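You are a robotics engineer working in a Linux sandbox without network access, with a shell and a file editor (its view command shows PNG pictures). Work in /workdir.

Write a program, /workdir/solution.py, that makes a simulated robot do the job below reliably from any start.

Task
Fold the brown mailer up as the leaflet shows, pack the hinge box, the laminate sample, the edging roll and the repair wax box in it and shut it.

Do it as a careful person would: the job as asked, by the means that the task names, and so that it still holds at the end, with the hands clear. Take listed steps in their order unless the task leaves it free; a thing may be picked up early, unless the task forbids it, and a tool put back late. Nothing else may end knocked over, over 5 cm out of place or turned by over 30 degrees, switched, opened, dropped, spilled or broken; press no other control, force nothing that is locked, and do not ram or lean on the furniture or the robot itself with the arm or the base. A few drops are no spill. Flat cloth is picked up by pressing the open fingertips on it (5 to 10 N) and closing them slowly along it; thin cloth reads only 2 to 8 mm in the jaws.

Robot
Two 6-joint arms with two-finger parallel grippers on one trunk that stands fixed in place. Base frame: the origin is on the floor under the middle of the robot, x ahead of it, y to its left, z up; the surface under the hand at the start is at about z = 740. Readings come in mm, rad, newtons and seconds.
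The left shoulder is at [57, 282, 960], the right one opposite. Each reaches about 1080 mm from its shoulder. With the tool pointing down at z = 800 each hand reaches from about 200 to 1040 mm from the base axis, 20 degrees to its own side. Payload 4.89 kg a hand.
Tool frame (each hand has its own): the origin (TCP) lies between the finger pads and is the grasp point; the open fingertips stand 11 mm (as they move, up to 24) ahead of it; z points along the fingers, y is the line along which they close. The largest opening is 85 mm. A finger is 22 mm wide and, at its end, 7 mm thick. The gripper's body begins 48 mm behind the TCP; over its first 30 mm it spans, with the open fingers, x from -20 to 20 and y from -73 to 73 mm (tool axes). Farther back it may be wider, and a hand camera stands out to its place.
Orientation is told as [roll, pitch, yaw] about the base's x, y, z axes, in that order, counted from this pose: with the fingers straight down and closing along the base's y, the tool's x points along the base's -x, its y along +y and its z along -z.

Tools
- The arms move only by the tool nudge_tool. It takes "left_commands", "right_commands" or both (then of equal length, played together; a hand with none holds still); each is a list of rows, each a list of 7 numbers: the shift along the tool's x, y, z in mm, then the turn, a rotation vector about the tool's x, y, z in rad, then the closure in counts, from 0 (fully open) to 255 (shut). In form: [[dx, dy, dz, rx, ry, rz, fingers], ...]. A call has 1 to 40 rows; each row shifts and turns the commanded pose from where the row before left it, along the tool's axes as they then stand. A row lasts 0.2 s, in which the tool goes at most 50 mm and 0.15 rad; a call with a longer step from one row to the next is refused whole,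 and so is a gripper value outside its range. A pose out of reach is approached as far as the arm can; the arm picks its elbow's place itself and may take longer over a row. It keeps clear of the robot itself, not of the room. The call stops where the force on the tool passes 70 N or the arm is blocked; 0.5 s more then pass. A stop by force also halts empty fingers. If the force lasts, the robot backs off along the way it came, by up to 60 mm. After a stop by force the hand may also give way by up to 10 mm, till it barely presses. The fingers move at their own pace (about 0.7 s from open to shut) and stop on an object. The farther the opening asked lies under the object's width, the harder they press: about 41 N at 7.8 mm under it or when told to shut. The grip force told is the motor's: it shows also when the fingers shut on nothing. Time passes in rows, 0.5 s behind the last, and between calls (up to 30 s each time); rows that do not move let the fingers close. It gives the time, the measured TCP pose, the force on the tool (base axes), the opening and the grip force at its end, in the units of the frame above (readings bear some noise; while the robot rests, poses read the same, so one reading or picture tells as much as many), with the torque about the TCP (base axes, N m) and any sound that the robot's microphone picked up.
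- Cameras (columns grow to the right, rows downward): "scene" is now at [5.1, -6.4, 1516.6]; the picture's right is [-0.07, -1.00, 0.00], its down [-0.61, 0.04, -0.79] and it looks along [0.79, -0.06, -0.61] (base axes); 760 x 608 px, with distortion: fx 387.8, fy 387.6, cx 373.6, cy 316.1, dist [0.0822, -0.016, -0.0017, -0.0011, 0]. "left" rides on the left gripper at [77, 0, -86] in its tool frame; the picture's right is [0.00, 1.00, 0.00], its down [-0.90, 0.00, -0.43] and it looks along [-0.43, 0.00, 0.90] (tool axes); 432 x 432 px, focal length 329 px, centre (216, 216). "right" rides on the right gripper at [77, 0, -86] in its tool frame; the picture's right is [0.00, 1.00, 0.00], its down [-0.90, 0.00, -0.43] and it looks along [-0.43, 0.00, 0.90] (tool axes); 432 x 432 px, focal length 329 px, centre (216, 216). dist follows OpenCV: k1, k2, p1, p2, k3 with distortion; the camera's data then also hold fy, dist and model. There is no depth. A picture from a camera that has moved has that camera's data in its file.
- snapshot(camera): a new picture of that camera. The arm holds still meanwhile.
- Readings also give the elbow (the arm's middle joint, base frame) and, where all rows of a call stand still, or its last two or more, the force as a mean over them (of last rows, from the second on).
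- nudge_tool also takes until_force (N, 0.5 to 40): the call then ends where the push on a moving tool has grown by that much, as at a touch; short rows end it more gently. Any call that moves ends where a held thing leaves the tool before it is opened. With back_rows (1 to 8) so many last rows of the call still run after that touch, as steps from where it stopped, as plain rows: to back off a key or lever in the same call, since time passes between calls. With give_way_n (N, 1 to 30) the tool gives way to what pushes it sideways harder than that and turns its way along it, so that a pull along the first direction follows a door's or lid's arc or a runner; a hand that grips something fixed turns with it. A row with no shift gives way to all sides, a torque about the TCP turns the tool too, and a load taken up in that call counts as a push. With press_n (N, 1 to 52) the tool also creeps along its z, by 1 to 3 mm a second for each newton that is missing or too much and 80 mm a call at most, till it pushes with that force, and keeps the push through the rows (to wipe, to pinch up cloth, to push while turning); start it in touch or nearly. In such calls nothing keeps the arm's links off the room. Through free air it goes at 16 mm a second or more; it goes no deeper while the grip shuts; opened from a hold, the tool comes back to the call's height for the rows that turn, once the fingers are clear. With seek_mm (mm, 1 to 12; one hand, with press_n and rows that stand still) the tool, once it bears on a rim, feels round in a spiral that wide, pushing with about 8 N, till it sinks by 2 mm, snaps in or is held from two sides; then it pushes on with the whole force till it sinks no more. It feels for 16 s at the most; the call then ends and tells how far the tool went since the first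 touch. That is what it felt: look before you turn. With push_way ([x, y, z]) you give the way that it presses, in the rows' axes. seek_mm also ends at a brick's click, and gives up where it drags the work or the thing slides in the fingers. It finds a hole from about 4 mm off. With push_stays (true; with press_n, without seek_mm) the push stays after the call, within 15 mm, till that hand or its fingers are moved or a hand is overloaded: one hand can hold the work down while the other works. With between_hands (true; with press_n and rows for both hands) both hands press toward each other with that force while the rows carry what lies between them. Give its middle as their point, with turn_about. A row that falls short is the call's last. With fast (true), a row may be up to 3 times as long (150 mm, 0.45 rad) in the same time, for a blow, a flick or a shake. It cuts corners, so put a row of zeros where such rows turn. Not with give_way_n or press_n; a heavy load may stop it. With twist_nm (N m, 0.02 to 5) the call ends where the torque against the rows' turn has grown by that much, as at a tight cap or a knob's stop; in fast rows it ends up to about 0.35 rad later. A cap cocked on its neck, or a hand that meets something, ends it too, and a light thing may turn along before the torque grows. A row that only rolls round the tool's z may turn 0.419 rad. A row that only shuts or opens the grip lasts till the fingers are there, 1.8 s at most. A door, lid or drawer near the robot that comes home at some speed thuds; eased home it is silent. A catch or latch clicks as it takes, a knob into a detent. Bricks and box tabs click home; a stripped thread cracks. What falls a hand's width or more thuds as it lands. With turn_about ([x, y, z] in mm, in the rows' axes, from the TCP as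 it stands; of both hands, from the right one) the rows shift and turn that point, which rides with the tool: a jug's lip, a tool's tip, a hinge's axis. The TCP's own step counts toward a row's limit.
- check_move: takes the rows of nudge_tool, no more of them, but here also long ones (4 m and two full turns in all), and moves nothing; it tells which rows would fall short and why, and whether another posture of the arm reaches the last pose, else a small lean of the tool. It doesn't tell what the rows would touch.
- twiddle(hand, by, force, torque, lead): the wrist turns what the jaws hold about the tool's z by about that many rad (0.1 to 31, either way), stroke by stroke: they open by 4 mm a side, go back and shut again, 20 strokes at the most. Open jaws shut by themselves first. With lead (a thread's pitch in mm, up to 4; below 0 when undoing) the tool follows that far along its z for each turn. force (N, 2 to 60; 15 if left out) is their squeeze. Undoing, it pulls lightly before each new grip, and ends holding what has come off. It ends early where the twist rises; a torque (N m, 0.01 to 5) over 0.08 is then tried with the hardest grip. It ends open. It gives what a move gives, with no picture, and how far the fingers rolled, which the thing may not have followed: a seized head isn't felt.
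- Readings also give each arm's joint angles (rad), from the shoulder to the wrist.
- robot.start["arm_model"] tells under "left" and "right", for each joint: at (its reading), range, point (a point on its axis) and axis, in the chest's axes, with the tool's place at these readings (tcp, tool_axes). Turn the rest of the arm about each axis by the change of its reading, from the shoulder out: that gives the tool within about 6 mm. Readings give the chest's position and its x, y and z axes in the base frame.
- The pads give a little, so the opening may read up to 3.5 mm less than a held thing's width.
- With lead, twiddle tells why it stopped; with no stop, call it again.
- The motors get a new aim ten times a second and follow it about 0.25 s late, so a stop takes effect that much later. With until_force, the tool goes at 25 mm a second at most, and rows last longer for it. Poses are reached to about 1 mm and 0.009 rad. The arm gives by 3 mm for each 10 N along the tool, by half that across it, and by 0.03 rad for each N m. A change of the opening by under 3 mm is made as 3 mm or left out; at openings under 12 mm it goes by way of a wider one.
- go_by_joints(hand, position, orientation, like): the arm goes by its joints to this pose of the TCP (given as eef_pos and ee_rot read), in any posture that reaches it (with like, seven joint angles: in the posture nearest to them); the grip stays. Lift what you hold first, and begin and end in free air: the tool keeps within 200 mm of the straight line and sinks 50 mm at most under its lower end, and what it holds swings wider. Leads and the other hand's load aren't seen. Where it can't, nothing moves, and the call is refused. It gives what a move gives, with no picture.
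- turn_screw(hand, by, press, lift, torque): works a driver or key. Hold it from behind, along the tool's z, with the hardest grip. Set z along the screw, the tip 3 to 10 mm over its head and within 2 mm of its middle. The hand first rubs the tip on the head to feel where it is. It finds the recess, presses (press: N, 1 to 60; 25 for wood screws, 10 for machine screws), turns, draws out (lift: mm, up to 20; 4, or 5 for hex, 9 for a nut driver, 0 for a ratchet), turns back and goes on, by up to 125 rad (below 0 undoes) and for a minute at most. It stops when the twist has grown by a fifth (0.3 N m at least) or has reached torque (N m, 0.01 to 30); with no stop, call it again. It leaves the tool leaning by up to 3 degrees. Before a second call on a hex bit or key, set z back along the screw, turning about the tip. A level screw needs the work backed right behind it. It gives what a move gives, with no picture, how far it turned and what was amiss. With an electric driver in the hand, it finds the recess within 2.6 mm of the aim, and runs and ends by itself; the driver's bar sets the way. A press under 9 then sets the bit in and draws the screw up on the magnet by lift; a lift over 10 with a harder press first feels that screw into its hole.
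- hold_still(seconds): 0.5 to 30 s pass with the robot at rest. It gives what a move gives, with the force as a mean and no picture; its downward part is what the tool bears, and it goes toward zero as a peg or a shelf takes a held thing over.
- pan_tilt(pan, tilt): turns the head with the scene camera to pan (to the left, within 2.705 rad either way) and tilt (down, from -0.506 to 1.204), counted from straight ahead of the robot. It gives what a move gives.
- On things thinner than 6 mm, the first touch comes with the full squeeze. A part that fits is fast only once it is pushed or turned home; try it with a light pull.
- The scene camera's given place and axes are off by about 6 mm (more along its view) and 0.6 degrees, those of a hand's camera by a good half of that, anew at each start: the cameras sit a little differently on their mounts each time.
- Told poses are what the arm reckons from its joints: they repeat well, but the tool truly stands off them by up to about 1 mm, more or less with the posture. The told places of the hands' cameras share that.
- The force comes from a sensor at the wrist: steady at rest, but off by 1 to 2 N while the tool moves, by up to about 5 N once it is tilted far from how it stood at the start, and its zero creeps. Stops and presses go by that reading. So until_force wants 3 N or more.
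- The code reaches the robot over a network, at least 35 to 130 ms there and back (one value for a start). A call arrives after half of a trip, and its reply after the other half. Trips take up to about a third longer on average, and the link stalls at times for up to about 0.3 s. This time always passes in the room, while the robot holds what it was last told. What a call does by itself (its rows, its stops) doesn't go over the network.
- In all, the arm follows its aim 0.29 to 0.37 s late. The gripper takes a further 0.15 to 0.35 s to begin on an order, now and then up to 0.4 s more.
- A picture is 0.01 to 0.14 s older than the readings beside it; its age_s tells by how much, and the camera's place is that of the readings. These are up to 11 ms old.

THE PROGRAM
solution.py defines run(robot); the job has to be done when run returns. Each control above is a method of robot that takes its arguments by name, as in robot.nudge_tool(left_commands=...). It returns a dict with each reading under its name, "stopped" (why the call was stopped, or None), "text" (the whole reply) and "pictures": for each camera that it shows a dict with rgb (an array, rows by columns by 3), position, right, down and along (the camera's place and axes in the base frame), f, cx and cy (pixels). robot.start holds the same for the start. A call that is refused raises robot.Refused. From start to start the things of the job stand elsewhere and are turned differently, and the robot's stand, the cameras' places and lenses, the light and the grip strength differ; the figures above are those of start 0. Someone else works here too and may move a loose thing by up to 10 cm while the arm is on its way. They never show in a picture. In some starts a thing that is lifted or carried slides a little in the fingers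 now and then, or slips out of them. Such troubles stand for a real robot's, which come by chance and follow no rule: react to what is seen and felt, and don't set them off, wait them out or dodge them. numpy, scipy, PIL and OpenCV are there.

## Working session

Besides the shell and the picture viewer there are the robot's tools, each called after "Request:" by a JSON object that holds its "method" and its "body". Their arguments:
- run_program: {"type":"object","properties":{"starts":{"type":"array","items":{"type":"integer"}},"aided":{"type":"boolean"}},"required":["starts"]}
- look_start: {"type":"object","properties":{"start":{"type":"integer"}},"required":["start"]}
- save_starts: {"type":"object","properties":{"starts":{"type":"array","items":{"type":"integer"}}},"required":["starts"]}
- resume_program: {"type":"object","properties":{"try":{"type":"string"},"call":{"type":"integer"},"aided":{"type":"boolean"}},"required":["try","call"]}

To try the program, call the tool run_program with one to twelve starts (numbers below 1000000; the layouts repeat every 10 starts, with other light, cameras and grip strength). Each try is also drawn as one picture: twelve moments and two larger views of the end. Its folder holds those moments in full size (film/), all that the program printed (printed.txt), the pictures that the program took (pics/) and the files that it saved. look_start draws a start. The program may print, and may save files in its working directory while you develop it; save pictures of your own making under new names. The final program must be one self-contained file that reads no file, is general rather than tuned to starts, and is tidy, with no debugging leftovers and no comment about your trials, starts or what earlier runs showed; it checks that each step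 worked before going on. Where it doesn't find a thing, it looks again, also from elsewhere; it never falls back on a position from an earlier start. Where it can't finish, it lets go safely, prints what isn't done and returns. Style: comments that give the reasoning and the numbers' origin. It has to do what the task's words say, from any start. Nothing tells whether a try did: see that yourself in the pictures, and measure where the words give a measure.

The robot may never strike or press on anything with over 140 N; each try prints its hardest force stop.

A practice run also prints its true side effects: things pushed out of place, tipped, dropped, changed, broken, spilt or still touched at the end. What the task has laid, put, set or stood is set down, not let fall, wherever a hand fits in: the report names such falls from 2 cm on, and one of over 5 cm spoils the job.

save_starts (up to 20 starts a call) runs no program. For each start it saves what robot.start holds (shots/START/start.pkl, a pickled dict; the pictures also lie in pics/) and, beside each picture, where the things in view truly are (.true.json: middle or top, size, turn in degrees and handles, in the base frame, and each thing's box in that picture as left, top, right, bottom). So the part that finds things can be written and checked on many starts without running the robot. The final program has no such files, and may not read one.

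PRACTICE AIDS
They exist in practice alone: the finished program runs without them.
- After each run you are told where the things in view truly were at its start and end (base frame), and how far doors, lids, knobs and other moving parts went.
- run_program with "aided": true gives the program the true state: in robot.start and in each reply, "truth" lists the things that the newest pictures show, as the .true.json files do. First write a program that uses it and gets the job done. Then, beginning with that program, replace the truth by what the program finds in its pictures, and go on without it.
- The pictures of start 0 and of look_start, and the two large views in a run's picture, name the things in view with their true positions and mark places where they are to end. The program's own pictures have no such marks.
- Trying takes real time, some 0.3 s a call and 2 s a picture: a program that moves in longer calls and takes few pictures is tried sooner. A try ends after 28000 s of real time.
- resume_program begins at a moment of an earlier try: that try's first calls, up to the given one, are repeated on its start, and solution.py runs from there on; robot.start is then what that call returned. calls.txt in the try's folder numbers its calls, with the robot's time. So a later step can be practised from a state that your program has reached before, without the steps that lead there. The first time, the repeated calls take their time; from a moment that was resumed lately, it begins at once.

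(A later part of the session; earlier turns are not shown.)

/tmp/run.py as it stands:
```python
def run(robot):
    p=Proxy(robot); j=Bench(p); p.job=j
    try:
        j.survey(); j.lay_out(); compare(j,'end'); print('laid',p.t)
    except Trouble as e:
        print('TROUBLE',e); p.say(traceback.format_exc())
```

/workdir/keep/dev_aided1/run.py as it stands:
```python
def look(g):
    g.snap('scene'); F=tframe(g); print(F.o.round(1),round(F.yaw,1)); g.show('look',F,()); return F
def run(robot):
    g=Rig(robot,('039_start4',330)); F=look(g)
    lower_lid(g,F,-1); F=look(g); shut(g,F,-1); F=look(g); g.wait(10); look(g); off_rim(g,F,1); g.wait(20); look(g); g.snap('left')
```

```bash
cd /workdir && wc -l src/*.py dev/*.py && cat src/a_geo.py
```

```text
   104 src/a_geo.py
   242 src/b_see.py
   142 src/c_find.py
   170 src/d_arms.py
   330 src/e_lay.py
   285 src/f_fold.py
   182 src/g_pack.py
   197 src/h_shut.py
    98 dev/col.py
     6 dev/crop.py
    17 dev/geo.py
    67 dev/hooks.py
    28 dev/kin.py
    23 dev/lib0.py
   152 dev/lib1.py
    23 dev/off.py
    14 dev/ortho.py
    21 dev/run.py
    61 dev/st1.py
    60 dev/st2.py
    83 dev/st3.py
    39 dev/st4.py
  2344 total
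import itertools
import math
import re

import cv2
import numpy as np
from scipy.optimize import least_squares
from scipy.spatial import cKDTree
from scipy.spatial.transform import Rotation

# ---------------------------------------------------------------- geometry
# Lengths are in mm, angles in degrees. A Frame has its origin on the table; the box's frame
# has u to the right, v from the front wall to the lid, and w up.

U, V, W = np.eye(3)
TABLE_Z = 740.0
TOOL_DOWN = np.diag([-1.0, 1.0, -1.0])


class Trouble(Exception):
    """A step did not work."""


def sind(a):
    return math.sin(math.radians(a))


def cosd(a):
    return math.cos(math.radians(a))


def wrap(a, period=360):
    return (a + period / 2) % period - period / 2


def norm(v):
    return float(np.linalg.norm(v))


def lin(x, xs, ys):
    return float(np.interp(x, xs, ys))


def rot(axis, angle):
    return cv2.Rodrigues(np.array(axis, float) * math.radians(angle))[0]


class Frame:
    def __init__(self, x, y, yaw):
        self.x, self.y, self.yaw = x, y, yaw
        self.o, self.R = np.array([x, y, TABLE_Z]), rot(W, yaw)

    def world(self, p):
        return np.array(p, float) @ self.R.T + self.o

    def local(self, p):
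        return (np.array(p, float) - self.o) @ self.R

    def pose(self, p, R, point=(0, 0, 24.1)):
        """Tool pose that puts a point of the tool (by default the shut fingertips) at p."""
        R = self.R @ R
        return self.world(p) - R @ np.array(point, float), R


# ---------------------------------------------------------------- the mailer
# Outlines of the flat blank, measured in rectified pictures. The card is 3 mm thick and each
# panel turns about a crease at half that height. Entries: parent, point on the crease, axis
# (a positive angle folds as the leaflet shows), outline.

def both_halves(half):
    return half + [(-u, v) for u, v in half[::-1]]


def make_panels():
    ear = [(100, 67.5), (159.7, 67.5), (159.7, 109.2), (135, 122.7), (100, 125.3)]
    inner = [(173.1, 61.5), (234, 58.5), (234, 46), (237, 45), (237, 23), (234, 22)]
    panels = {
        'base': (None, None, None, both_halves([(103.4, -64), (103.4, 64)])),
        'front': ('base', (0, -64), -U, both_halves(
            [(100, -64), (100, -127.3), (10, -127.3), (7, -120), (0.1, -117.3)])),
        'back': ('base', (0, 64), U, both_halves([(100, 64), (100, 127)])),
        'lid': ('back', (0, 127), U, both_halves([(92.2, 127), (92.2, 251.7)])),
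        'flap': ('lid', (0, 251.7), U, both_halves(
            [(87.5, 251.7), (87.5, 288), (82, 302), (68, 308)])),
    }
    for s, side in SIDE.items():
        for name, parent, u, outline in (
                ('front ear', 'front', 100, [(a, -b) for a, b in ear]),
                ('back ear', 'back', 100, ear),
                ('outer', 'base', 103.4,
                 [(103.4, -65.5), (166.3, -65.5), (166.3, 65.5), (103.4, 65.5)]),
                ('top', side + ' outer', 166.3,
                 [(166.3, -61.5), (173.1, -61.5), (173.1, 61.5), (166.3, 61.5)]),
                ('inner', side + ' top', 173.1,
                 [(a, -b) for a, b in inner] + inner[::-1]),
                ('wing', 'lid', 92.2,
                 [(92.2, 128), (110, 136), (131.5, 155.5), (146, 182), (146.2, 225.5),
                  (92.2, 244.4)])):
            panels[f'{side} {name}'] = (parent, (s * u, 0), -s * V, [(s * a, b) for a, b in outline])
    return panels


SIDE = {1: 'right', -1: 'left'}
PANELS = make_panels()
```

```bash
cd /workdir && cat src/f_fold.py
```

```text
# ---------------------------------------------------------------- folding the tray
# A crease springs back to about 0.57 of the angle it was held at for a few seconds, and it can
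# go no further than 162 degrees. So whatever is to stand at 90 is folded right over first.
# One hand always presses the base onto the table while the other folds.

def behind_panel(F, crease, out, angle, radius, R, along, clear=0.0):
    """Shut fingertips on the outer face of a panel that lay along `out` and is raised by angle."""
    direction, normal = out * cosd(angle) + W * sind(angle), out * sind(angle) - W * cosd(angle)
    return F.pose(np.add(crease, along) + direction * radius
                  + normal * (standoff(normal, R) + clear), R)


def back_wall_way(F, angle):
    """The finger lifts wall and lid together, then moves down onto the wall to fold it over."""
    R = ori(180, lin(angle, (95, 135), (50, 42)), lin(angle, (90, 115), (0, 55)))
    return behind_panel(F, (0, 64, 1.5), V, angle, lin(angle, (105, 122), (135, 50)), R,
                        U * lin(angle, (95, 130), (72, 40)),
                        lin(angle, (0, 60, 90, 100, 120), (0, 0, 5, 5, 0)))


def front_wall_way(F, s, angle):
    R = ori(-90, lin(angle, (20, 90), (45, 25)), az(s, lin(angle, (20, 90), (-90, -40))))
    return behind_panel(F, (0, -64, 1.5), -V, angle, 47, R, s * 32 * U)


def ear_way(F, s, end, angle):
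    """An ear of the back (end = 1) or front (-1) wall, which stands, swung about its upright crease.
    The hand twists and leans as it goes, to keep its body off the lid and the other hand."""
    if end > 0:
        R = ori(az(s, lin(angle, (30, 100), (0, -70))), lin(angle, (60, 130), (35, 25)),
                az(s, lin(angle, (-50, 0, 90, 130), (20, 0, -50, -80))))
    else:
        R = ori(az(s, lin(angle, (0, 120), (-90, -20))), 15, az(s, lin(angle, (60, 140), (-20, 50))))
    direction = np.array([s * cosd(angle), -end * sind(angle), 0])
    normal = np.array([s * sind(angle), end * cosd(angle), 0])
    return F.pose((100 * s, 64 * end, 26) + lin(angle, (-55, -20), (66, 44)) * direction
                  + normal * standoff(normal, R), R)


def side_wall_way(F, s, angle):
    """The side of the fingers, slanting up from the table's edge, under the outer wall's front."""
    k = 1.5 + 15.5 * cosd(angle) + 9 * sind(angle)
    p = (s * (103.4 + 52 * cosd(angle) + k * sind(angle)), -65.5,
         1.5 + 52 * sind(angle) - k * cosd(angle))
    return F.pose(p, ori(-90, 45, az(s, lin(angle, (30, 90), (-90, -55)))), (0, 0, 16.1))


def inner_wall_way(F, s, angle, gap):
    """The outer finger's tip on the inner wall, turned about the 6.8 mm wide top of the wall."""
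    radius = lin(angle, (0, 90), (46, 44)) + 6.8
    p = (s * (103.4 - radius * sind(angle) + 1.5 * cosd(angle)), -22,
         64.4 + radius * cosd(angle) + 1.5 * sind(angle))
    return F.pose(p, ori(), tips(gap, s * (gap / 2 + 7)))


def astride(F, s, gap, w, outer, v):
    """Fingers astride the double wall, the outer pad at u = outer."""
    return (*F.pose((s * (outer - max(gap, 10) / 2), v, w), ori(), tips(gap)), gap)


class Tray(Bench):
    def look(self, eyes, angles=None):
        """Finds the mailer again in new pictures from these hands and the head (0)."""
        views = [self.view(s) for s in eyes]
        for slack in (4, 15):
            state, agree = track(views, self.state, angles or {}, slack)
            # Over 100 points of the outline agree in each view when the fit is right.
            if agree > 60 * len(views):
                self.state = state
                return views
        raise Trouble('the mailer does not look as it should')

    def insist(self, s, step, *args):
        """Up to three goes at a step of hand s, which raises Trouble unless it worked."""
        for goes_left in (2, 1, 0):
            try:
                return step(s, *args)
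            except Trouble as trouble:
                if not goes_left:
                    raise
                print(f'Trying again: {trouble}.')
                self.arms.lift(s, 100)
                self.stand_by(s)
                self.look([s, 0])

    def check_fold(self, s, name, span, least):
        """Panel `name` should now stand square; `span` is where else it might be."""
        self.state[name] = 90
        self.look([s, 0], {name: span})
        if self.state[name] < least:
            raise Trouble(f'the panel "{name}" stands at only {self.state[name]:.0f} degrees')

    def press_base(self, s, u, v, R, depth=20, gap=0):
        """Aims `depth` under the base; the arm gives about 1.8 N a mm, so that is 30 to 35 N."""
        F, low = self.frame, 3 + 11 * abs(R[2, 0]) + (7 + gap / 2) * abs(R[2, 1])
        self.arms.move(s, F.pose((u, v, low + 8), R, tips(gap)), step=30)
        self.arms.move(s, F.pose((u, v, low), R, tips(gap)),
                       F.pose((u, v - 0.2 * depth, low - depth), R, tips(gap)), step=5)
        if self.arms.force(s)[2] < 6:
            raise Trouble('the hand does not bear on the base')

    def hold_flat(self, s):
        """Leaning to its own side, clear of both long walls as they fold over."""
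        R = ori(az(s, -95), 28, az(s, -14))
        self.arms.move(s, self.frame.pose((s * 70, 0, 110), R), gap=0)
        self.press_base(s, s * 32, 26, R)
        self.look([-s, 0])

    def hold_inside(self, s):
        """Nearly upright, between the ears that are already in."""
        R = ori(az(-s, -60), 15, az(-s, 185))
        self.arms.move(s, self.frame.pose((s * 45, 12, 120), R), gap=0)
        self.press_base(s, s * 20, 12, R, 18)

    def stand_by(self, s):
        self.arms.move(s, self.frame.pose((s * 220, -10, 160), ori(-90, 20, az(s, 0))), rest=1)

    def change_hands(self, s):
        """Hand s takes over the holding."""
        self.arms.lift(-s, 110)
        self.stand_by(-s)
        self.hold_inside(s)
        self.look([-s, 0])

    def crease(self, s):
        """Presses a wall that is folded over down to its stop, and gives the crease time to set."""
        for _ in range(5):
            if self.arms.height(s) < 24 or self.arms.force(s)[2] > 50:
                break
            self.arms.move(s, self.arms.shifted(s, -5 * W), step=5)
        self.arms.wait(4)

    def fold_back_wall(self):
        """Pressing on the overhanging front wall tips the blank over the table's edge like a
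        seesaw. That lifts the lid, and the right hand slips under its wing."""
        arms, F, wide = self.arms, self.frame, tips(FULL_GAP)
        scoop, steep, flat = ori(180, 50, 0), ori(-90, 25, -90), ori(-90, 40, -90)
        arms.both({-1: [(*F.pose((0, -112, w), steep, wide), FULL_GAP) for w in (80, 14)],
                   1: [(*F.pose((175, 199, 130), scoop), 0)]})
        arms.move(-1, *[F.pose((0, v, w), steep, wide)
                        for v, w in ((-112, 7), (-111, -6), (-107, -20))], step=5)
        arms.move(1, *[F.pose((u, 199, w), scoop) for u, w in ((175, 55), (130, 13), (105, 13))],
                  step=15)
        arms.move(-1, F.pose((0, -111, -6), steep, wide), F.pose((0, -112, 15), steep, wide), step=5)
        arms.move(-1, F.pose((0, -100, 50), steep, wide), F.pose((0, -10, 45), flat, wide))
        arms.move(-1, F.pose((0, -10, 22), flat, wide), step=6)
        self.press_base(-1, 0, -10, flat, gap=FULL_GAP)
        arms.move(1, F.pose((72, 199, 13), scoop), step=10)
        self.state.update({'back': 12, 'lid': 5, 'right wing': 55})
        self.look([0], {'back': (0, 15), 'right wing': (0, 60)})
        F = self.frame
        arms.move(1, *[back_wall_way(F, a) for a in (*range(10, 100, 10), *range(100, 140, 5),
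                                                     145, 155, 165, 175, 180)], step=12)
        self.crease(1)
        arms.move(1, *[back_wall_way(F, a) for a in (170, 155, *range(140, 70, -10))], step=14)
        arms.move(1, arms.shifted(1, F.R @ (110, 10, 20)), step=25)
        arms.lift(-1, 90)
        arms.move(1, F.pose((220, 20, 200), scoop))
        self.stand_by(1)
        # Folding a wall right over bends its ears, and the lid, backward against the table.
        self.state.update({'back': 90, 'lid': -23, 'right wing': 33,
                           'left back ear': -44, 'right back ear': -44})
        self.look([1, 0], {'back': (0, 130), 'lid': (-40, 40), 'right wing': (0, 60)})

    def raise_back_wall(self):
        for _ in range(3):
            self.fold_back_wall()
            if self.state['back'] > 60:
                return
            self.state.update(dict.fromkeys(PANELS, 0))
            self.lay_out()
        raise Trouble('the back wall did not come up')

    def fold_front_wall(self, s):
        """The finger comes up from under the table's edge."""
        arms, F, R = self.arms, self.frame, ori(-90, 45, -90)
        arms.move(s, F.pose((s * 32, -160, 100), R), F.pose((s * 32, -150, -25), R), gap=0)
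        arms.move(s, *[front_wall_way(F, s, a)
                       for a in (-22, -10, *range(0, 136, 15), 145, 155, 168, 180)], step=10)
        self.crease(s)
        arms.move(s, *[front_wall_way(F, s, a) for a in (170, 155, 140, 120, 100, 80)], step=10)
        arms.move(s, arms.shifted(s, F.R @ (0, -10, 70)), step=25)
        self.stand_by(s)
        self.state.update({'left front ear': -44, 'right front ear': -44})
        self.check_fold(s, 'front', (0, 130), 60)

    def fold_ear(self, s, end):
        """The finger comes in from the side, well behind the ear."""
        arms, F = self.arms, self.frame
        p, R = ear_way(F, s, end, -55)
        arms.move(s, (F.pose((s * 220, 0, 130), F.R.T @ R)[0], R), (p + F.R @ (s * 75, 0, 70), R), gap=0)
        arms.move(s, *[(p + F.R @ (s * u, end * v, 0), R) for u, v in ((50, 8), (0, 8), (0, 0))], step=25)
        arms.move(s, *[ear_way(F, s, end, a) for a in (-40, -20, *range(0, 151, 15), 162)],
                  step=15, rest=10)
        arms.move(s, *[ear_way(F, s, end, a) for a in (140, 120, 100, 80)], step=25)
        arms.move(s, arms.shifted(s, F.R @ (s * 40, -15 * (end > 0), 80)))
        self.stand_by(s)
        self.check_fold(s, f"{SIDE[s]} {'back' if end > 0 else 'front'} ear", (-45, 100), 70)

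    def square_walls(self, s):
        """Folding the ears leaves the long walls leaning out by 10 degrees, and the ears too high
        for the side walls to roll over. The back wall is pushed upright by the lid's wing."""
        arms, F, R, Q = self.arms, self.frame, ori(-90, 25, az(s, -60)), ori(-90, 40, az(s, 0))
        arms.move(s, F.pose((s * 70, -100, 100), R), F.pose((s * 60, -95, 48), R))
        arms.move(s, F.pose((s * 60, -73, 48), R), step=6, rest=2)
        lid, shift = panel_places(self.state)['lid']
        behind = F.local(lid @ (0, 245, 0) + shift)[1] + 22
        arms.move(s, F.pose((s * 60, -95, 48), R), F.pose((s * 100, -95, 110), R),
                  *[F.pose((s * u, v, w), Q) for u, v, w in ((215, 20, 150), (200, behind, 145),
                                                             (118, behind, 140))])
        arms.move(s, F.pose((s * 118, 80, 148), Q), step=10)
        arms.move(s, F.pose((s * 118, 140, 140), Q), F.pose((s * 200, 140, 145), Q), step=15)
        arms.move(s, F.pose((s * 200, -40, 140), Q))
        self.stand_by(s)
        self.state.update(front=92, lid=-20)
        self.check_fold(s, 'back', (65, 95), 85)

    def bend_wing_back(self, s):
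        """Folding the back wall by the lid leaves the wing bent into the inner wall's way."""
        arms, F, R = self.arms, self.frame, ori(-90, 15, az(s, -60))
        arms.move(s, F.pose((s * 135, 0, 150), R), F.pose((s * 128, 25, 112), R), gap=0)
        arms.move(s, F.pose((s * 128, 100, 104), R), step=12, rest=5)
        arms.move(s, F.pose((s * 128, 25, 112), R), step=20)
        self.state[SIDE[s] + ' wing'] = 0

    def roll_side(self, s):
        """Raises the outer wall, tips the inner wall over the ears with one finger, closes the
        fingers astride both to bring it down, and pushes till its two tabs click into the base."""
        arms, F = self.arms, self.frame
        p, R = side_wall_way(F, s, -8)
        arms.move(s, (p + F.R @ (0, -50, 110), R), (p + F.R @ (0, -40, 0), R), gap=0)
        arms.move(s, (p, R), step=12)
        arms.move(s, *[side_wall_way(F, s, a) for a in (*np.linspace(-8, 50, 6), 60, 70, 80, 87)], step=8)
        arms.move(s, F.pose((s * 120, -55, 105), ori(-90, 30, az(s, -55))),
                  F.pose((s * 142, -22, 112), ori()), step=15)
        arms.move(s, gap=55)
        arms.move(s, *[inner_wall_way(F, s, a, 55) for a in (0, 10, 20, 30, 45, 60, 75, 90)], step=8)
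        arms.clicks = 0
        arms.move(s, *[astride(F, s, *a) for a in (
            (55, 56, 111, -22), (55, 42, 108, -22), (45, 32, 106, -18), (36, 22, 106, -12),
            (28, 17, 106, -8), (20, 17, 105.5, -8), (13, 17, 105.5, -8))], step=5, rest=1)
        for top in (17, 26, 26):
            arms.move(s, astride(F, s, 6, top, 105.5, -8), step=5, rest=2)
            for w in range(top - 14, top - 40, -5):
                arms.move(s, astride(F, s, 6, w, 105.5, -8), step=4)
                if arms.clicks >= 2 or arms.force(s)[2] > 48 or arms.height(s) < 7:
                    break
            arms.move(s, (arms.pose(s)[0] + W, arms.aim[s][1]), step=8)
            if arms.clicks >= 2:
                self.state.update({f'{SIDE[s]} {name}': 90 for name in ('outer', 'top', 'inner')})
                return
            arms.move(s, gap=14)
            arms.move(s, astride(F, s, 14, 26, 105.5, -8), step=5)
        raise Trouble(f'the tabs of the {SIDE[s]} wall did not click home')

    def let_wall_go(self, s):
        self.arms.move(s, gap=24)
        self.arms.lift(s, 100)

    def flatten_top(self, s):
        """The pinch leaves the top of the wall sloping by 10 degrees."""
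        arms, F = self.arms, self.frame
        arms.move(s, (*F.pose((s * 99, -15, 85), ori()), 0), rest=2)
        arms.move(s, F.pose((s * 99, -15, 52), ori()), step=4, rest=8)
        arms.lift(s, 50)

    def slide_in(self, s):
        """With the wall still pinched, draws the tray wholly onto the table."""
        arms, F = self.arms, self.frame
        arms.lift(-s, 110)
        self.stand_by(-s)
        shift = self.table[0] + 80 - F.x
        arms.move(s, arms.shifted(s, shift * U), step=8)
        self.state['x'] += shift

    def lock_side(self, s, last):
        self.roll_side(s)
        if last:
            self.slide_in(s)
        self.let_wall_go(s)
        self.flatten_top(s)
        self.stand_by(s)
        self.look([s, 0])
```

```bash
cd /workdir && cat src/d_arms.py dev/hooks.py dev/run.py
```

```text
# ---------------------------------------------------------------- moving
# A hand is named by its side s: +1 right, -1 left. A waypoint is (position, rotation) of the
# TCP in the room, with the opening as a third entry where it changes.

FULL_GAP = 85.2


def ori(camera=-90, lean=0, toward=0):
    """Fingers down with the camera on the side `camera` (an azimuth, from u to v), and then the
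    wrist leant toward the azimuth `toward`."""
    x = np.array([cosd(camera), sind(camera), 0])
    return rot((-sind(toward), cosd(toward), 0), lean) @ np.stack([x, np.cross(-W, x), -W], 1)


def az(s, azimuth):
    """An azimuth given for the right hand, mirrored for the left."""
    return azimuth if s > 0 else 180 - azimuth


def tips(gap, y=0.0):
    """The fingertips in the tool frame: they swing on 56.8 mm links, from 11 to 24 mm ahead."""
    return 0, y, math.sqrt(56.8 ** 2 - (gap / 2 - 5.4) ** 2) - 32.4


def standoff(normal, R):
    """From the middle of the card to the middle of the shut 22 x 14 mm fingertips touching it."""
    return 1.5 + 11 * abs(normal @ R[:, 0]) + 7 * abs(normal @ R[:, 1])


def split(R):
    """A rotation as lean and twist. Blending these never winds the wrist the long way round."""
    axis = np.cross(W, -R[:, 2])
    lean = axis / max(norm(axis), 1e-9) * math.atan2(norm(axis), -R[2, 2])
    twist = Rotation.from_rotvec(-lean).as_matrix() @ R @ TOOL_DOWN.T
    return np.array([lean[0], lean[1], math.atan2(twist[1, 0], twist[0, 0])])


def join(a):
    return (Rotation.from_rotvec([a[0], a[1], 0])
            * Rotation.from_rotvec([0, 0, a[2]])).as_matrix() @ TOOL_DOWN


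def rows_needed(a, b, step):
    """Rows between two waypoints, at most `step` mm and 0.12 rad each (0.15 is allowed)."""
    return max(1, math.ceil(max(norm(b[0] - a[0]) / step,
                                norm(split(b[1]) - split(a[1])) / 0.1217) - 1e-6))


def blend(a, b, n):
    sa, sb = split(a[1]), split(b[1])
    return [(a[0] + (b[0] - a[0]) * t, join(sa + (sb - sa) * t), a[2] + (b[2] - a[2]) * t)
            for t in np.arange(1, n + 1) / n]


def as_rows(start, way):
    rows, (p, R) = [], start[:2]
    for q, Q, gap in way:
        turn = Rotation.from_matrix(R.T @ Q).as_rotvec()
        closure = round(min(max(255 * (1 - gap / FULL_GAP), 0), 255))
        rows.append([*map(float, R.T @ (q - p)), *map(float, turn), int(closure)])
        p, R = q, Q
    return rows


class Slipped(Trouble):
    """The thing being carried has left the fingers."""


class Arms:
    def __init__(self, robot):
        self.robot, self.last = robot, robot.start
        self.aim = {s: (*self.pose(s), self.read(s, 'finger_gap')) for s in SIDE}
        self.clicks, self.carrying = 0, None

    def read(self, s, name):
        return self.last[f'{SIDE[s]}_{name}']

    def pose(self, s):
        R = Rotation.from_euler('xyz', self.read(s, 'ee_rot')).as_matrix() @ TOOL_DOWN
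        return np.array(self.read(s, 'eef_pos'), float), R

    def force(self, s):
        return np.array(self.read(s, 'wrist_force'))

    def height(self, s):
        """Of the shut fingertips over the table."""
        p, R = self.pose(s)
        return (p + R @ tips(0))[2] - TABLE_Z

    def shifted(self, s, shift):
        return self.aim[s][0] + shift, self.aim[s][1]

    def wait(self, seconds):
        self.last = self.robot.hold_still(seconds=seconds)

    def reaches(self, s, *way):
        poses = [self.aim[s]] + [(p, R, self.aim[s][2]) for p, R in way]
        dense = [w for a, b in zip(poses, poses[1:]) for w in blend(a, b, 6)]
        reply = self.robot.check_move(**{SIDE[s] + '_commands': as_rows(self.aim[s], dense)})
        return not falls_short(reply['text'])

    def play(self, ways, **options):
        rows = {SIDE[s] + '_commands': as_rows(self.aim[s], way) for s, way in ways.items()}
        self.last = self.robot.nudge_tool(**rows, **options)
        self.clicks += self.last['text'].count('click')
        self.aim.update({s: way[-1] for s, way in ways.items()})
        stopped = self.last['stopped']
        if not stopped:
            if falls_short(self.last['text']):
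                self.aim.update({s: (*self.pose(s), self.aim[s][2]) for s in ways})
                raise Trouble('a pose is out of reach')
            return None
        # After a stop both hands' commands count from where they are, so a hand that was
        # holding the mailer down has to be told to press again.
        row = re.search(r'row (\d+)', stopped)
        row = min(int(row.group(1)) if row else 1, *map(len, ways.values())) - 1
        idle = {s: aim for s, aim in self.aim.items() if s not in ways}
        self.aim = {s: (*self.pose(s), (ways[s][row] if s in ways else idle[s])[2]) for s in SIDE}
        for s, aim in idle.items():
            if 2 < norm(aim[0] - self.aim[s][0]) < 40:
                self.play({s: blend(self.aim[s], aim, 3)})
        return row, stopped

    def both(self, ways, step=45, rest=0, touch=None):
        """Takes each hand through its waypoints, in step with the other. With `touch` (N) the
        move ends at such a push; returns whether it did."""
        dense, now = {s: [] for s in ways}, {s: self.aim[s] for s in ways}
        for i in range(max(map(len, ways.values()))):
            goal = {s: (*way[min(i, len(way) - 1)], now[s][2])[:3] for s, way in ways.items()}
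            n = max(rows_needed(now[s], goal[s], step) for s in ways)
            for s in ways:
                dense[s] += blend(now[s], goal[s], n)
            now = goal
        dense = {s: way + way[-1:] * rest for s, way in dense.items()}
        while any(dense.values()):
            stop = self.play({s: way[:40] for s, way in dense.items()},
                             **({'until_force': touch} if touch else {}))
            if self.carrying and self.read(self.carrying, 'grip_force') < 5:
                self.carrying = None
                raise Slipped('a thing slipped out of the fingers')
            if not stop:
                dense = {s: way[40:] for s, way in dense.items()}
            elif 'left the tool' in stop[1]:
                # Card sliding out from between the fingers is part of folding: carry on.
                n = max(rows_needed(self.aim[s], way[stop[0]], step) for s, way in dense.items())
                dense = {s: blend(self.aim[s], way[stop[0]], n) + way[stop[0] + 1:]
                         for s, way in dense.items()}
            elif touch:
                return True
            else:
                raise Trouble('the arm was stopped: ' + stop[1])
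        return False

    def move(self, s, *way, gap=None, **options):
        """One hand through its waypoints; `gap` sets its opening from the first row on."""
        if gap is not None:
            self.aim[s] = (*self.aim[s][:2], gap)
        return self.both({s: list(way) or [self.aim[s]]}, **options)

    def lift(self, s, height):
        """Eases off whatever the hand presses on, then goes straight up."""
        p, R = self.pose(s)[0], self.aim[s][1]
        self.move(s, (p + 5 * W, R), step=8)
        self.move(s, (p + height * W, R), step=40)


def falls_short(text):
    return 'out of reach' in text or 'short' in text


# ================= DEV HOOKS
import pickle, sys, traceback, os
PIV={'back wall':(0,64),'front wall':(0,-64),'left outer wall':(-103.4,0),'right outer wall':(103.4,0)}
FLAT={'left back ear':(-100,96.5),'right back ear':(100,96.5),'left front ear':(-100,-96.3),'right front ear':(100,-96.3),'left inner wall':(-173.1,0),'right inner wall':(173.1,0),'left wall top':(-166.3,0),'right wall top':(166.3,0),'lid':(0,127),'tuck flap':(0,251.7),'left lid wing':(-92.2,188),'right lid wing':(92.2,188)}
TN={'back wall':'back','front wall':'front','tuck flap':'flap'}
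for _s in ('left','right'): TN.update({_s+' outer wall':_s+' outer',_s+' wall top':_s+' top',_s+' inner wall':_s+' inner',_s+' lid wing':_s+' wing'})
def tframe(T):
    if 'brown mailer' not in T: return None
    m=T['brown mailer']; A=[(0,0)];B=[m['centre'][:2]]
    for n,t in T.items():
        if n in PIV: A.append(PIV[n]);B.append(t['pivot'][:2])
        elif n in FLAT and t['pivot'][2]<743 and t['centre'][2]<743: A.append(FLAT[n]);B.append(t['pivot'][:2])
    A=np.array(A,float);B=np.array(B,float)
    if len(A)<3: return Frame(m['centre'][0],m['centre'][1],m['yaw'])
    a=A-A.mean(0);b=B-B.mean(0); y=math.degrees(math.atan2((a[:,0]*b[:,1]-a[:,1]*b[:,0]).sum(),(a*b).sum()))
    o=B.mean(0)-rot(W,y)[:2,:2]@A.mean(0)
    return Frame(o[0],o[1],y)
def abbr(n): return ''.join(w[0] for w in n.split())
class Proxy:
    def __init__(s,r): s.r=r; s.start=r.start; s.Refused=r.Refused; s.n=0; s.job=None; s.T={}; s.f=open('log.txt','w'); s.t=0
    def say(s,*a): print(*a,file=s.f,flush=True)
    def __getattr__(s,name):
        def call(**k):
            r=getattr(s.r,name)(**k); s.n+=1
            if r.get('truth'): s.T={t['name'].replace('brown mailer ',''):t for t in r['truth']}
            fr=[f for f in traceback.extract_stack()[:-1] if f.name not in('play','both','move','lift','wait','view','reaches','<listcomp>','<lambda>','<dictcomp>','<genexpr>')][-1]
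            o=f'{s.n} {fr.name}:{fr.lineno}'
            if name in('nudge_tool','hold_still'):
                s.t=r['t']; F=s.job.frame if 'x' in s.job.state else ROOM
                for h in ('left','right'):
                    R=Rotation.from_euler('xyz',r[h+'_ee_rot']).as_matrix()@TOOL_DOWN; g=r[h+'_finger_gap']
                    if h+'_commands' in k or np.linalg.norm(r[h+'_wrist_force'])>4: o+=f" {h[0].upper()}{np.round(F.local(r[h+'_eef_pos']+R@tips(g))).astype(int).tolist()}F{np.round(F.R.T@r[h+'_wrist_force']).astype(int).tolist()}"+(f"g{g:.0f}/{r[h+'_grip_force']:.0f}" if 1<g<84 else '')
                m=s.T.get('brown mailer')
                if m: o+=f" | {np.round(F.local(m['centre'])).astype(int).tolist()}y{wrap(m['yaw']-F.yaw):.0f}"+(f"t{m['tilt']}" if m['tilt'] else '')
                o+=' '+' '.join(f"{abbr(n)}={t['now']:.0f}" for n,t in sorted(s.T.items()) if 'now' in t and abs(t['now'])>1.6)
                ex=[l[:110] for l in r['text'].split('\n') if not l.startswith(('t:','left_','right_','chest','head','left joints allow','right joints allow','stops so far'))]
                if ex: o+=' TEXT '+str(ex)
                s.say(o.replace(', ',','))
            elif name=='check_move': s.say(o,'check',r['text'][:100])
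            return r
        return call
def compare(job,tag):
    p=job.robot; F=tframe(p.T); o=f'{p.n} t={p.t:.0f} ## {tag}'
    if F and 'x' in job.state: o+=f" frame err {np.round(F.local(job.frame.o)[:2],1).tolist()} {wrap(job.frame.yaw-F.yaw):.1f} at {np.round(job.workplace.local(F.o)[:2],1).tolist()} {wrap(F.yaw+90):.1f}"
    for n,t in sorted(p.T.items()):
        if 'now' in t and (abs(t['now'])>2 or abs(job.state.get(TN.get(n,n),0))>2): o+=f" {abbr(n)}={job.state.get(TN.get(n,n),0):.0f}/{t['now']:.0f}"
    p.say(o)
def item_say(job,it,tag):
    p=job.robot; t=p.T.get(it.name) if it else None
    if it is None: p.say(p.n,'##',tag,'None')
    elif t: p.say(p.n,'##',tag,it.name[:5],np.round(job.frame.local(t['centre'])).astype(int).tolist(),'err',np.round(it.xy-t['centre'][:2],1).tolist(),0 if it.round else round(wrap(it.frame.yaw-t['yaw'],180),1),'tilt',t['tilt'],'misfit',round(it.misfit,1),it.size if it.size!=ITEMS[it.name][1] else '')
    else: p.say(p.n,'##',tag,it.name[:5],np.round(job.frame.local(it.frame.o)).astype(int).tolist(),round(wrap(it.frame.yaw+90,180)),'misfit',round(it.misfit,1))
def wrapm(cls,name,after):
    if not hasattr(cls,name): return
    f=getattr(cls,name)
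    def g(self,*a,**k):
        r=f(self,*a,**k); after(self,r,a); return r
    setattr(cls,name,g)
for _n in ('locate_blank','calibrate'): wrapm(Bench,_n,lambda j,r,a,_n=_n:compare(j,_n+f' table {np.round(j.table,1).tolist()}'))
wrapm(Bench,'spot',lambda j,r,a:len(a)>2 and item_say(j,r,'spot '+a[0][:5]))
wrapm(Bench,'survey',lambda j,r,a:[item_say(j,i,'survey') for i in j.items.values()])
wrapm(Bench,'plan_way',lambda j,r,a:j.robot.say('## way',[np.round(w).tolist() for w in r]))
def _saveview(j,v,a):
    p=j.robot; pickle.dump((v.camera,v.picture,j.arms.last and {k:x for k,x in j.arms.last.items() if k not in('pictures','truth')},dict(j.state),j.grey,j.table,p.T),open(f'v{p.n:03d}.pkl','wb'))
wrapm(Bench,'view',_saveview)
_track=track
def track(views,state,angles,slack):
    r=_track(views,state,angles,slack); AG.append(r[1]); return r
AG=[]
def _look(j,r,a): compare(j,f'look {AG}'); AG.clear()
wrapm(Tray,'look',_look)
RESUME=None
def run(robot):
    p=Proxy(robot); first=0
    if RESUME:
        d=pickle.load(open(f'/workdir/runs/{RESUME[0]}/s_{RESUME[1]}.pkl','rb'))
        if 'left_eef_pos' not in p.start: p.start=robot.hold_still(seconds=0.5); d['n']+=1
    j=Job(p); p.job=j
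    if RESUME: j.__dict__.update(d['job']); j.arms.aim=d['aim']; p.n=d['n']; first=d['i']; j.items={k:Item(k,*v) for k,v in d['items'].items()}
    try:
        for i,(name,f) in list(enumerate(j.steps()))[first:]:
            pickle.dump({'job':{k:v for k,v in j.__dict__.items() if k not in('robot','arms','items')},'items':{k:(v.size,*v.xy,v.frame.yaw) for k,v in j.items.items()},'aim':j.arms.aim,'n':p.n,'i':i},open(f's_{name}.pkl','wb'))
            p.say('#### step',name,'after call',p.n); f()
        print('done',p.t)
    except Trouble as e:
        print('TROUBLE',name,e); p.say(traceback.format_exc())
```

```bash
cd /workdir && sed -n 95,200p src/a_geo.py; cat src/b_see.py
```

```text
                 [(a, -b) for a, b in inner] + inner[::-1]),
                ('wing', 'lid', 92.2,
                 [(92.2, 128), (110, 136), (131.5, 155.5), (146, 182), (146.2, 225.5),
                  (92.2, 244.4)])):
            panels[f'{side} {name}'] = (parent, (s * u, 0), -s * V, [(s * a, b) for a, b in outline])
    return panels


SIDE = {1: 'right', -1: 'left'}
PANELS = make_panels()


# ---------------------------------------------------------------- seeing
# Each camera has its own colour cast, so colours are taken relative to the grey table top.
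# "Warmth" is log(red / blue): 0 for the table, 0.42 for the card, 0.2 for the floor.

CARD_WARMTH = 0.42
TABLE_SIZE = (600, 1200)


class View:
    """A picture with its camera. `state` holds the corrections to the camera's told place."""

    def __init__(self, camera, picture, gap=85):
        self.camera, self.picture = camera, picture
        self.rgb = cv2.GaussianBlur(picture['rgb'].astype(np.float32), (0, 0), 0.7) + 4
        self.height, self.width = self.rgb.shape[:2]
        self.free = np.ones((self.height, self.width), np.float32)
        if camera != 'scene':
            # The hand's own fingers fill the foot of its picture: the sides when they are open,
            # the middle when they are shut.
            self.free[254:] = 0
            if gap > 80:
                self.free[:400, 116:316] = 1
            elif gap < 3:
                self.free[:320, :166] = self.free[:320, 266:] = 1

    def balance(self, grey):
        self.rgb = self.rgb / np.float32(grey)
        log = np.log(self.rgb)
        self.warm, self.red = log[..., 0] - log[..., 2], log[..., 0] - log[..., 1]
        # Exposure changes from picture to picture, so lightness counts from its bright parts.
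        self.light = log.mean(2) - np.percentile(log.mean(2)[self.free > 0], 85)
        return self

    def place(self, state):
        told = np.stack([self.picture[k] for k in ('right', 'down', 'along')], 1)
        c = np.array([state.get((self.camera, i), 0.0) for i in range(6)])
        return self.picture['position'] + told @ c[:3], told @ rot(c[3:], 1)

    def project(self, points, state):
        eye, axes = self.place(state)
        d, c = (np.asarray(points, float) - eye) @ axes, self.picture
        x, y = (np.clip(d[..., i] / np.maximum(d[..., 2], 10), -3, 3) for i in (0, 1))
        if 'dist' in c:
            k1, k2, p1, p2 = c['dist'][:4]
            r = np.minimum(x * x + y * y, 3)
            k = 1 + k1 * r + k2 * r * r
            x, y = (x * k + 2 * p1 * x * y + p2 * (r + 2 * x * x),
                    y * k + 2 * p2 * x * y + p1 * (r + 2 * y * y))
        return np.stack([c['f'] * x + c['cx'], c.get('fy', c['f']) * y + c['cy']], -1) - 0.5


def sample(image, pixels):
    pixels = np.float32(pixels)
    flat = pixels.ndim == 2
    pixels = pixels[None] if flat else pixels
    out = cv2.remap(image, pixels[..., 0], pixels[..., 1], cv2.INTER_LINEAR)
    return out[0] if flat else out


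def grid(xs, ys, z=TABLE_Z):
    x, y = np.meshgrid(xs, ys, indexing='ij')
    return np.stack([x, y, np.full(x.shape, z)], -1)


def table_grey(view):
    """Colour of the table: the middle of the less warm part of what lies before the robot."""
    pixels = view.project(grid(np.arange(680, 950, 6), np.arange(-480, 480, 6)), {})
    rgb = sample(view.rgb, pixels)[sample(view.free, pixels) > 0.99]
    rgb = rgb[rgb.sum(1) > 0.6 * np.median(rgb.sum(1))]
    warm = np.log(rgb[:, 0] / rgb[:, 2])
    return np.median(rgb[warm < np.percentile(warm, 15) + 0.15], 0)


def box_frame(state):
    return Frame(state['x'], state['y'], state['yaw'])


def panel_places(state):
    """Rotation and shift that take each panel from the flat blank to the room."""
    frame = box_frame(state)
    places = {'base': (frame.R, frame.o)}
    for name, (parent, crease, axis, _) in PANELS.items():
        if parent:
            Q, c = rot(axis, state.get(name, 0.0)), np.array([*crease, 1.5])
            R, t = places[parent]
            places[name] = R @ Q, R @ (c - Q @ c) + t
    return places


def draw_prism(mask, low, high):
    low, high = (np.round(p * 16).astype(np.int32) for p in (low, high))
    for face in (low, high):
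        cv2.fillPoly(mask, [face], 1, shift=4)
    for side in np.stack([low, np.roll(low, 1, 0), np.roll(high, 1, 0), high], 1):
        cv2.fillConvexPoly(mask, side, 1, shift=4)


class Shape:
    """Flat outlines with a thickness, each placed by places(state); `colour` maps a view to
    1 where it shows the shape's colour and 0 where it shows the table."""

    def __init__(self, outlines, thickness, places, colour):
        self.thickness, self.places, self.colour = thickness, places, colour
        self.corners, self.rims = {}, {}
        for name, outline in outlines.items():
            corners = np.array([(u, v, 0.0) for u, v in outline])
            rim = []
            for a, b in zip(corners, np.roll(corners, -1, 0)):
                n = max(1, round(norm(b - a) / 5))
                rim += [(a + (b - a) * (i + 0.5) / n, (b - a) / norm(b - a)) for i in range(n)]
            self.corners[name], self.rims[name] = corners, np.array(rim)

    def mask(self, view, state):
        mask = np.zeros((view.height, view.width), np.float32)
        for name, (R, t) in self.places(state).items():
            draw_prism(mask, *(view.project((self.corners[name] + w * W) @ R.T + t, state)
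                               for w in (0, self.thickness)))
        return mask

    def silhouette(self, view, state):
        """Points of the shape on its outline in the picture, with the outward direction there."""
        mask = self.mask(view, state)
        names, points, outward = [], [], []
        for name, (R, t) in self.places(state).items():
            rim, along = self.rims[name][:, 0], self.rims[name][:, 1]
            low, high, ahead = (view.project((rim + d) @ R.T + t, state)
                                for d in (0, self.thickness * W, along))
            across = (ahead - low)[:, ::-1] * (1, -1)
            across /= np.linalg.norm(across, axis=1, keepdims=True) + 1e-9
            for n in (across, -across):
                upper = (((high - low) * n).sum(1) > 0)[:, None]
                pixel = np.where(upper, high, low)
                keep = sample(view.free, pixel) > 0.99
                for step in (2, 5):
                    keep &= sample(mask, pixel + step * n) < 0.3
                names += [name] * int(keep.sum())
                points.append((rim + upper * self.thickness * W)[keep])
                outward.append(n[keep])
        return np.array(names), np.vstack(points), np.vstack(outward)

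    def pixels(self, view, state, names, points, outward):
        world = np.zeros_like(points)
        for name, (R, t) in self.places(state).items():
            own = names == name
            world[own] = points[own] @ R.T + t
        return view.project(world, state) + state.get((view.camera, 'blur'), 0.0) * outward


def card_colour(view):
    return np.clip(view.warm / CARD_WARMTH, 0, 1)


MAILER = Shape({name: panel[3] for name, panel in PANELS.items()}, 3, panel_places, card_colour)


def find_edges(view, colour, pixels, outward, reach):
    """Offset along each outward direction at which the colour gives way to bare table."""
    steps = np.arange(-reach - 4, reach + 4.1, 0.5)
    line = pixels[:, None] + outward[:, None] * steps[:, None]
    profile, light, free = (sample(image, line) for image in (colour, view.light, view.free))
    inner, outer = (cv2.filter2D(profile, -1, np.float32([k]) / 5)
                    for k in ([1] * 5 + [0] * 6, [0] * 6 + [1] * 5))
    drop = inner - outer
    rows = np.arange(len(pixels))
    best = 8 + np.argmax((drop - 0.25 * np.abs(steps) / reach)[:, 8:-8], 1)
    near = best[:, None] + np.arange(-5, 6)
    slope = np.maximum(profile[rows[:, None], near - 1] - profile[rows[:, None], near + 1], 0) ** 2
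    offset = (slope * steps[near]).sum(1) / (slope.sum(1) + 1e-9)
    # The black grippers are colourless too, but far darker than the table in any shadow.
    good = ((drop[rows, best] > 0.45) & (profile[rows, best + 7] < 0.35)
            & (light[rows, best + 7] > -1.3)
            & (np.minimum(free[rows, best - 8], free[rows, best + 8]) > 0.99))
    return offset, good


def fit(shape, views, state, spread, reaches=(12, 6, 3, 3)):
    """Moves the entries of state named in spread (their uncertainties) until the shape's outline
    lies on the edges in the views. Returns the new state and the number of points that agree."""
    keys, sigma = list(spread), np.array(list(spread.values()), float)
    state = {**{k: 0.0 for k in keys}, **state}
    start = np.array([state[k] for k in keys], float)
    colours, agree = [shape.colour(view) for view in views], 0
    for reach in reaches:
        rows, misses = [], []
        for view, colour in zip(views, colours):
            names, points, outward = shape.silhouette(view, state)
            if not len(names):
                continue
            pixels = shape.pixels(view, state, names, points, outward)
            offset, good = find_edges(view, colour, pixels, outward, reach)
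            names, points, outward, pixels = names[good], points[good], outward[good], pixels[good]
            moved = [shape.pixels(view, {**state, k: state[k] + 0.05}, names, points, outward)
                     for k in keys]
            rows.append(np.stack([((m - pixels) * outward).sum(1) / 0.05 for m in moved], 1))
            misses.append(offset[good])
        if not rows:
            return state, 0
        J, miss = np.vstack(rows), np.concatenate(misses)
        now, step = np.array([state[k] for k in keys]), np.zeros(len(keys))
        # Neighbouring points share their errors, so a point counts as good to 2 pixels only.
        for scale in np.geomspace(reach, max(0.7, reach / 6), 6):
            weight = 0.25 / (1 + ((miss - J @ step) / scale) ** 2) ** 2
            step = np.linalg.solve(J.T @ (J * weight[:, None]) + np.diag(sigma ** -2),
                                   J.T @ (weight * miss) + (start - now) / sigma ** 2)
        state = {**state, **dict(zip(keys, now + step))}
        agree = int((np.abs(miss - J @ step) < 1.5).sum())
    return state, agree


def search_state(views, state, ranges):
    """Tries each entry of state over its range (low, high, step) and keeps the value at which the
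    mailer covers most card and least else. The black grippers and the floor count for neither."""
    evidence = []
    for view in views:
        card = np.clip(view.warm / 0.2 - 1.1, -1, 1)
        evidence.append(card * view.free * ((view.light > -1) | (card > 0)) * (view.warm > -0.2))

    def score(trial):
        return sum(float((MAILER.mask(v, trial) * e).sum()) for v, e in zip(views, evidence))

    for key, (low, high, step) in list(ranges.items()) * min(2, len(ranges)):
        values = np.arange(low, high + step / 2, step)
        scores = np.array([score({**state, key: value}) for value in values])
        # Where card lies before card, many values do as well: then the expected one stands.
        close = values[scores > scores.max() - 60]
        state = {**state, key: float(close[np.argmin(abs(close - state.get(key, 0)))])}
    return state


def track(views, state, angles, slack):
    """The mailer in these views, starting from its expected state. Its place may be off by about
    `slack`; each panel named in `angles` may stand anywhere in the range given."""
    if slack > 10:
        state = search_state(views, state, {key: (state[key] - d, state[key] + d, d / 12) for key, d
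                                            in (('x', 100), ('y', 100), ('yaw', 30))})
    state = search_state(views, state, {key: (*span, 5) for key, span in angles.items()})
    spread = {key: 6 if key in angles else 3 if abs(state.get(key, 0)) > 5 else 1
              for key in PANELS if key != 'base'}
    return fit(MAILER, views, state, {**spread, 'x': slack, 'y': slack, 'yaw': slack / 3},
               (12, 8, 4, 3, 3))
```

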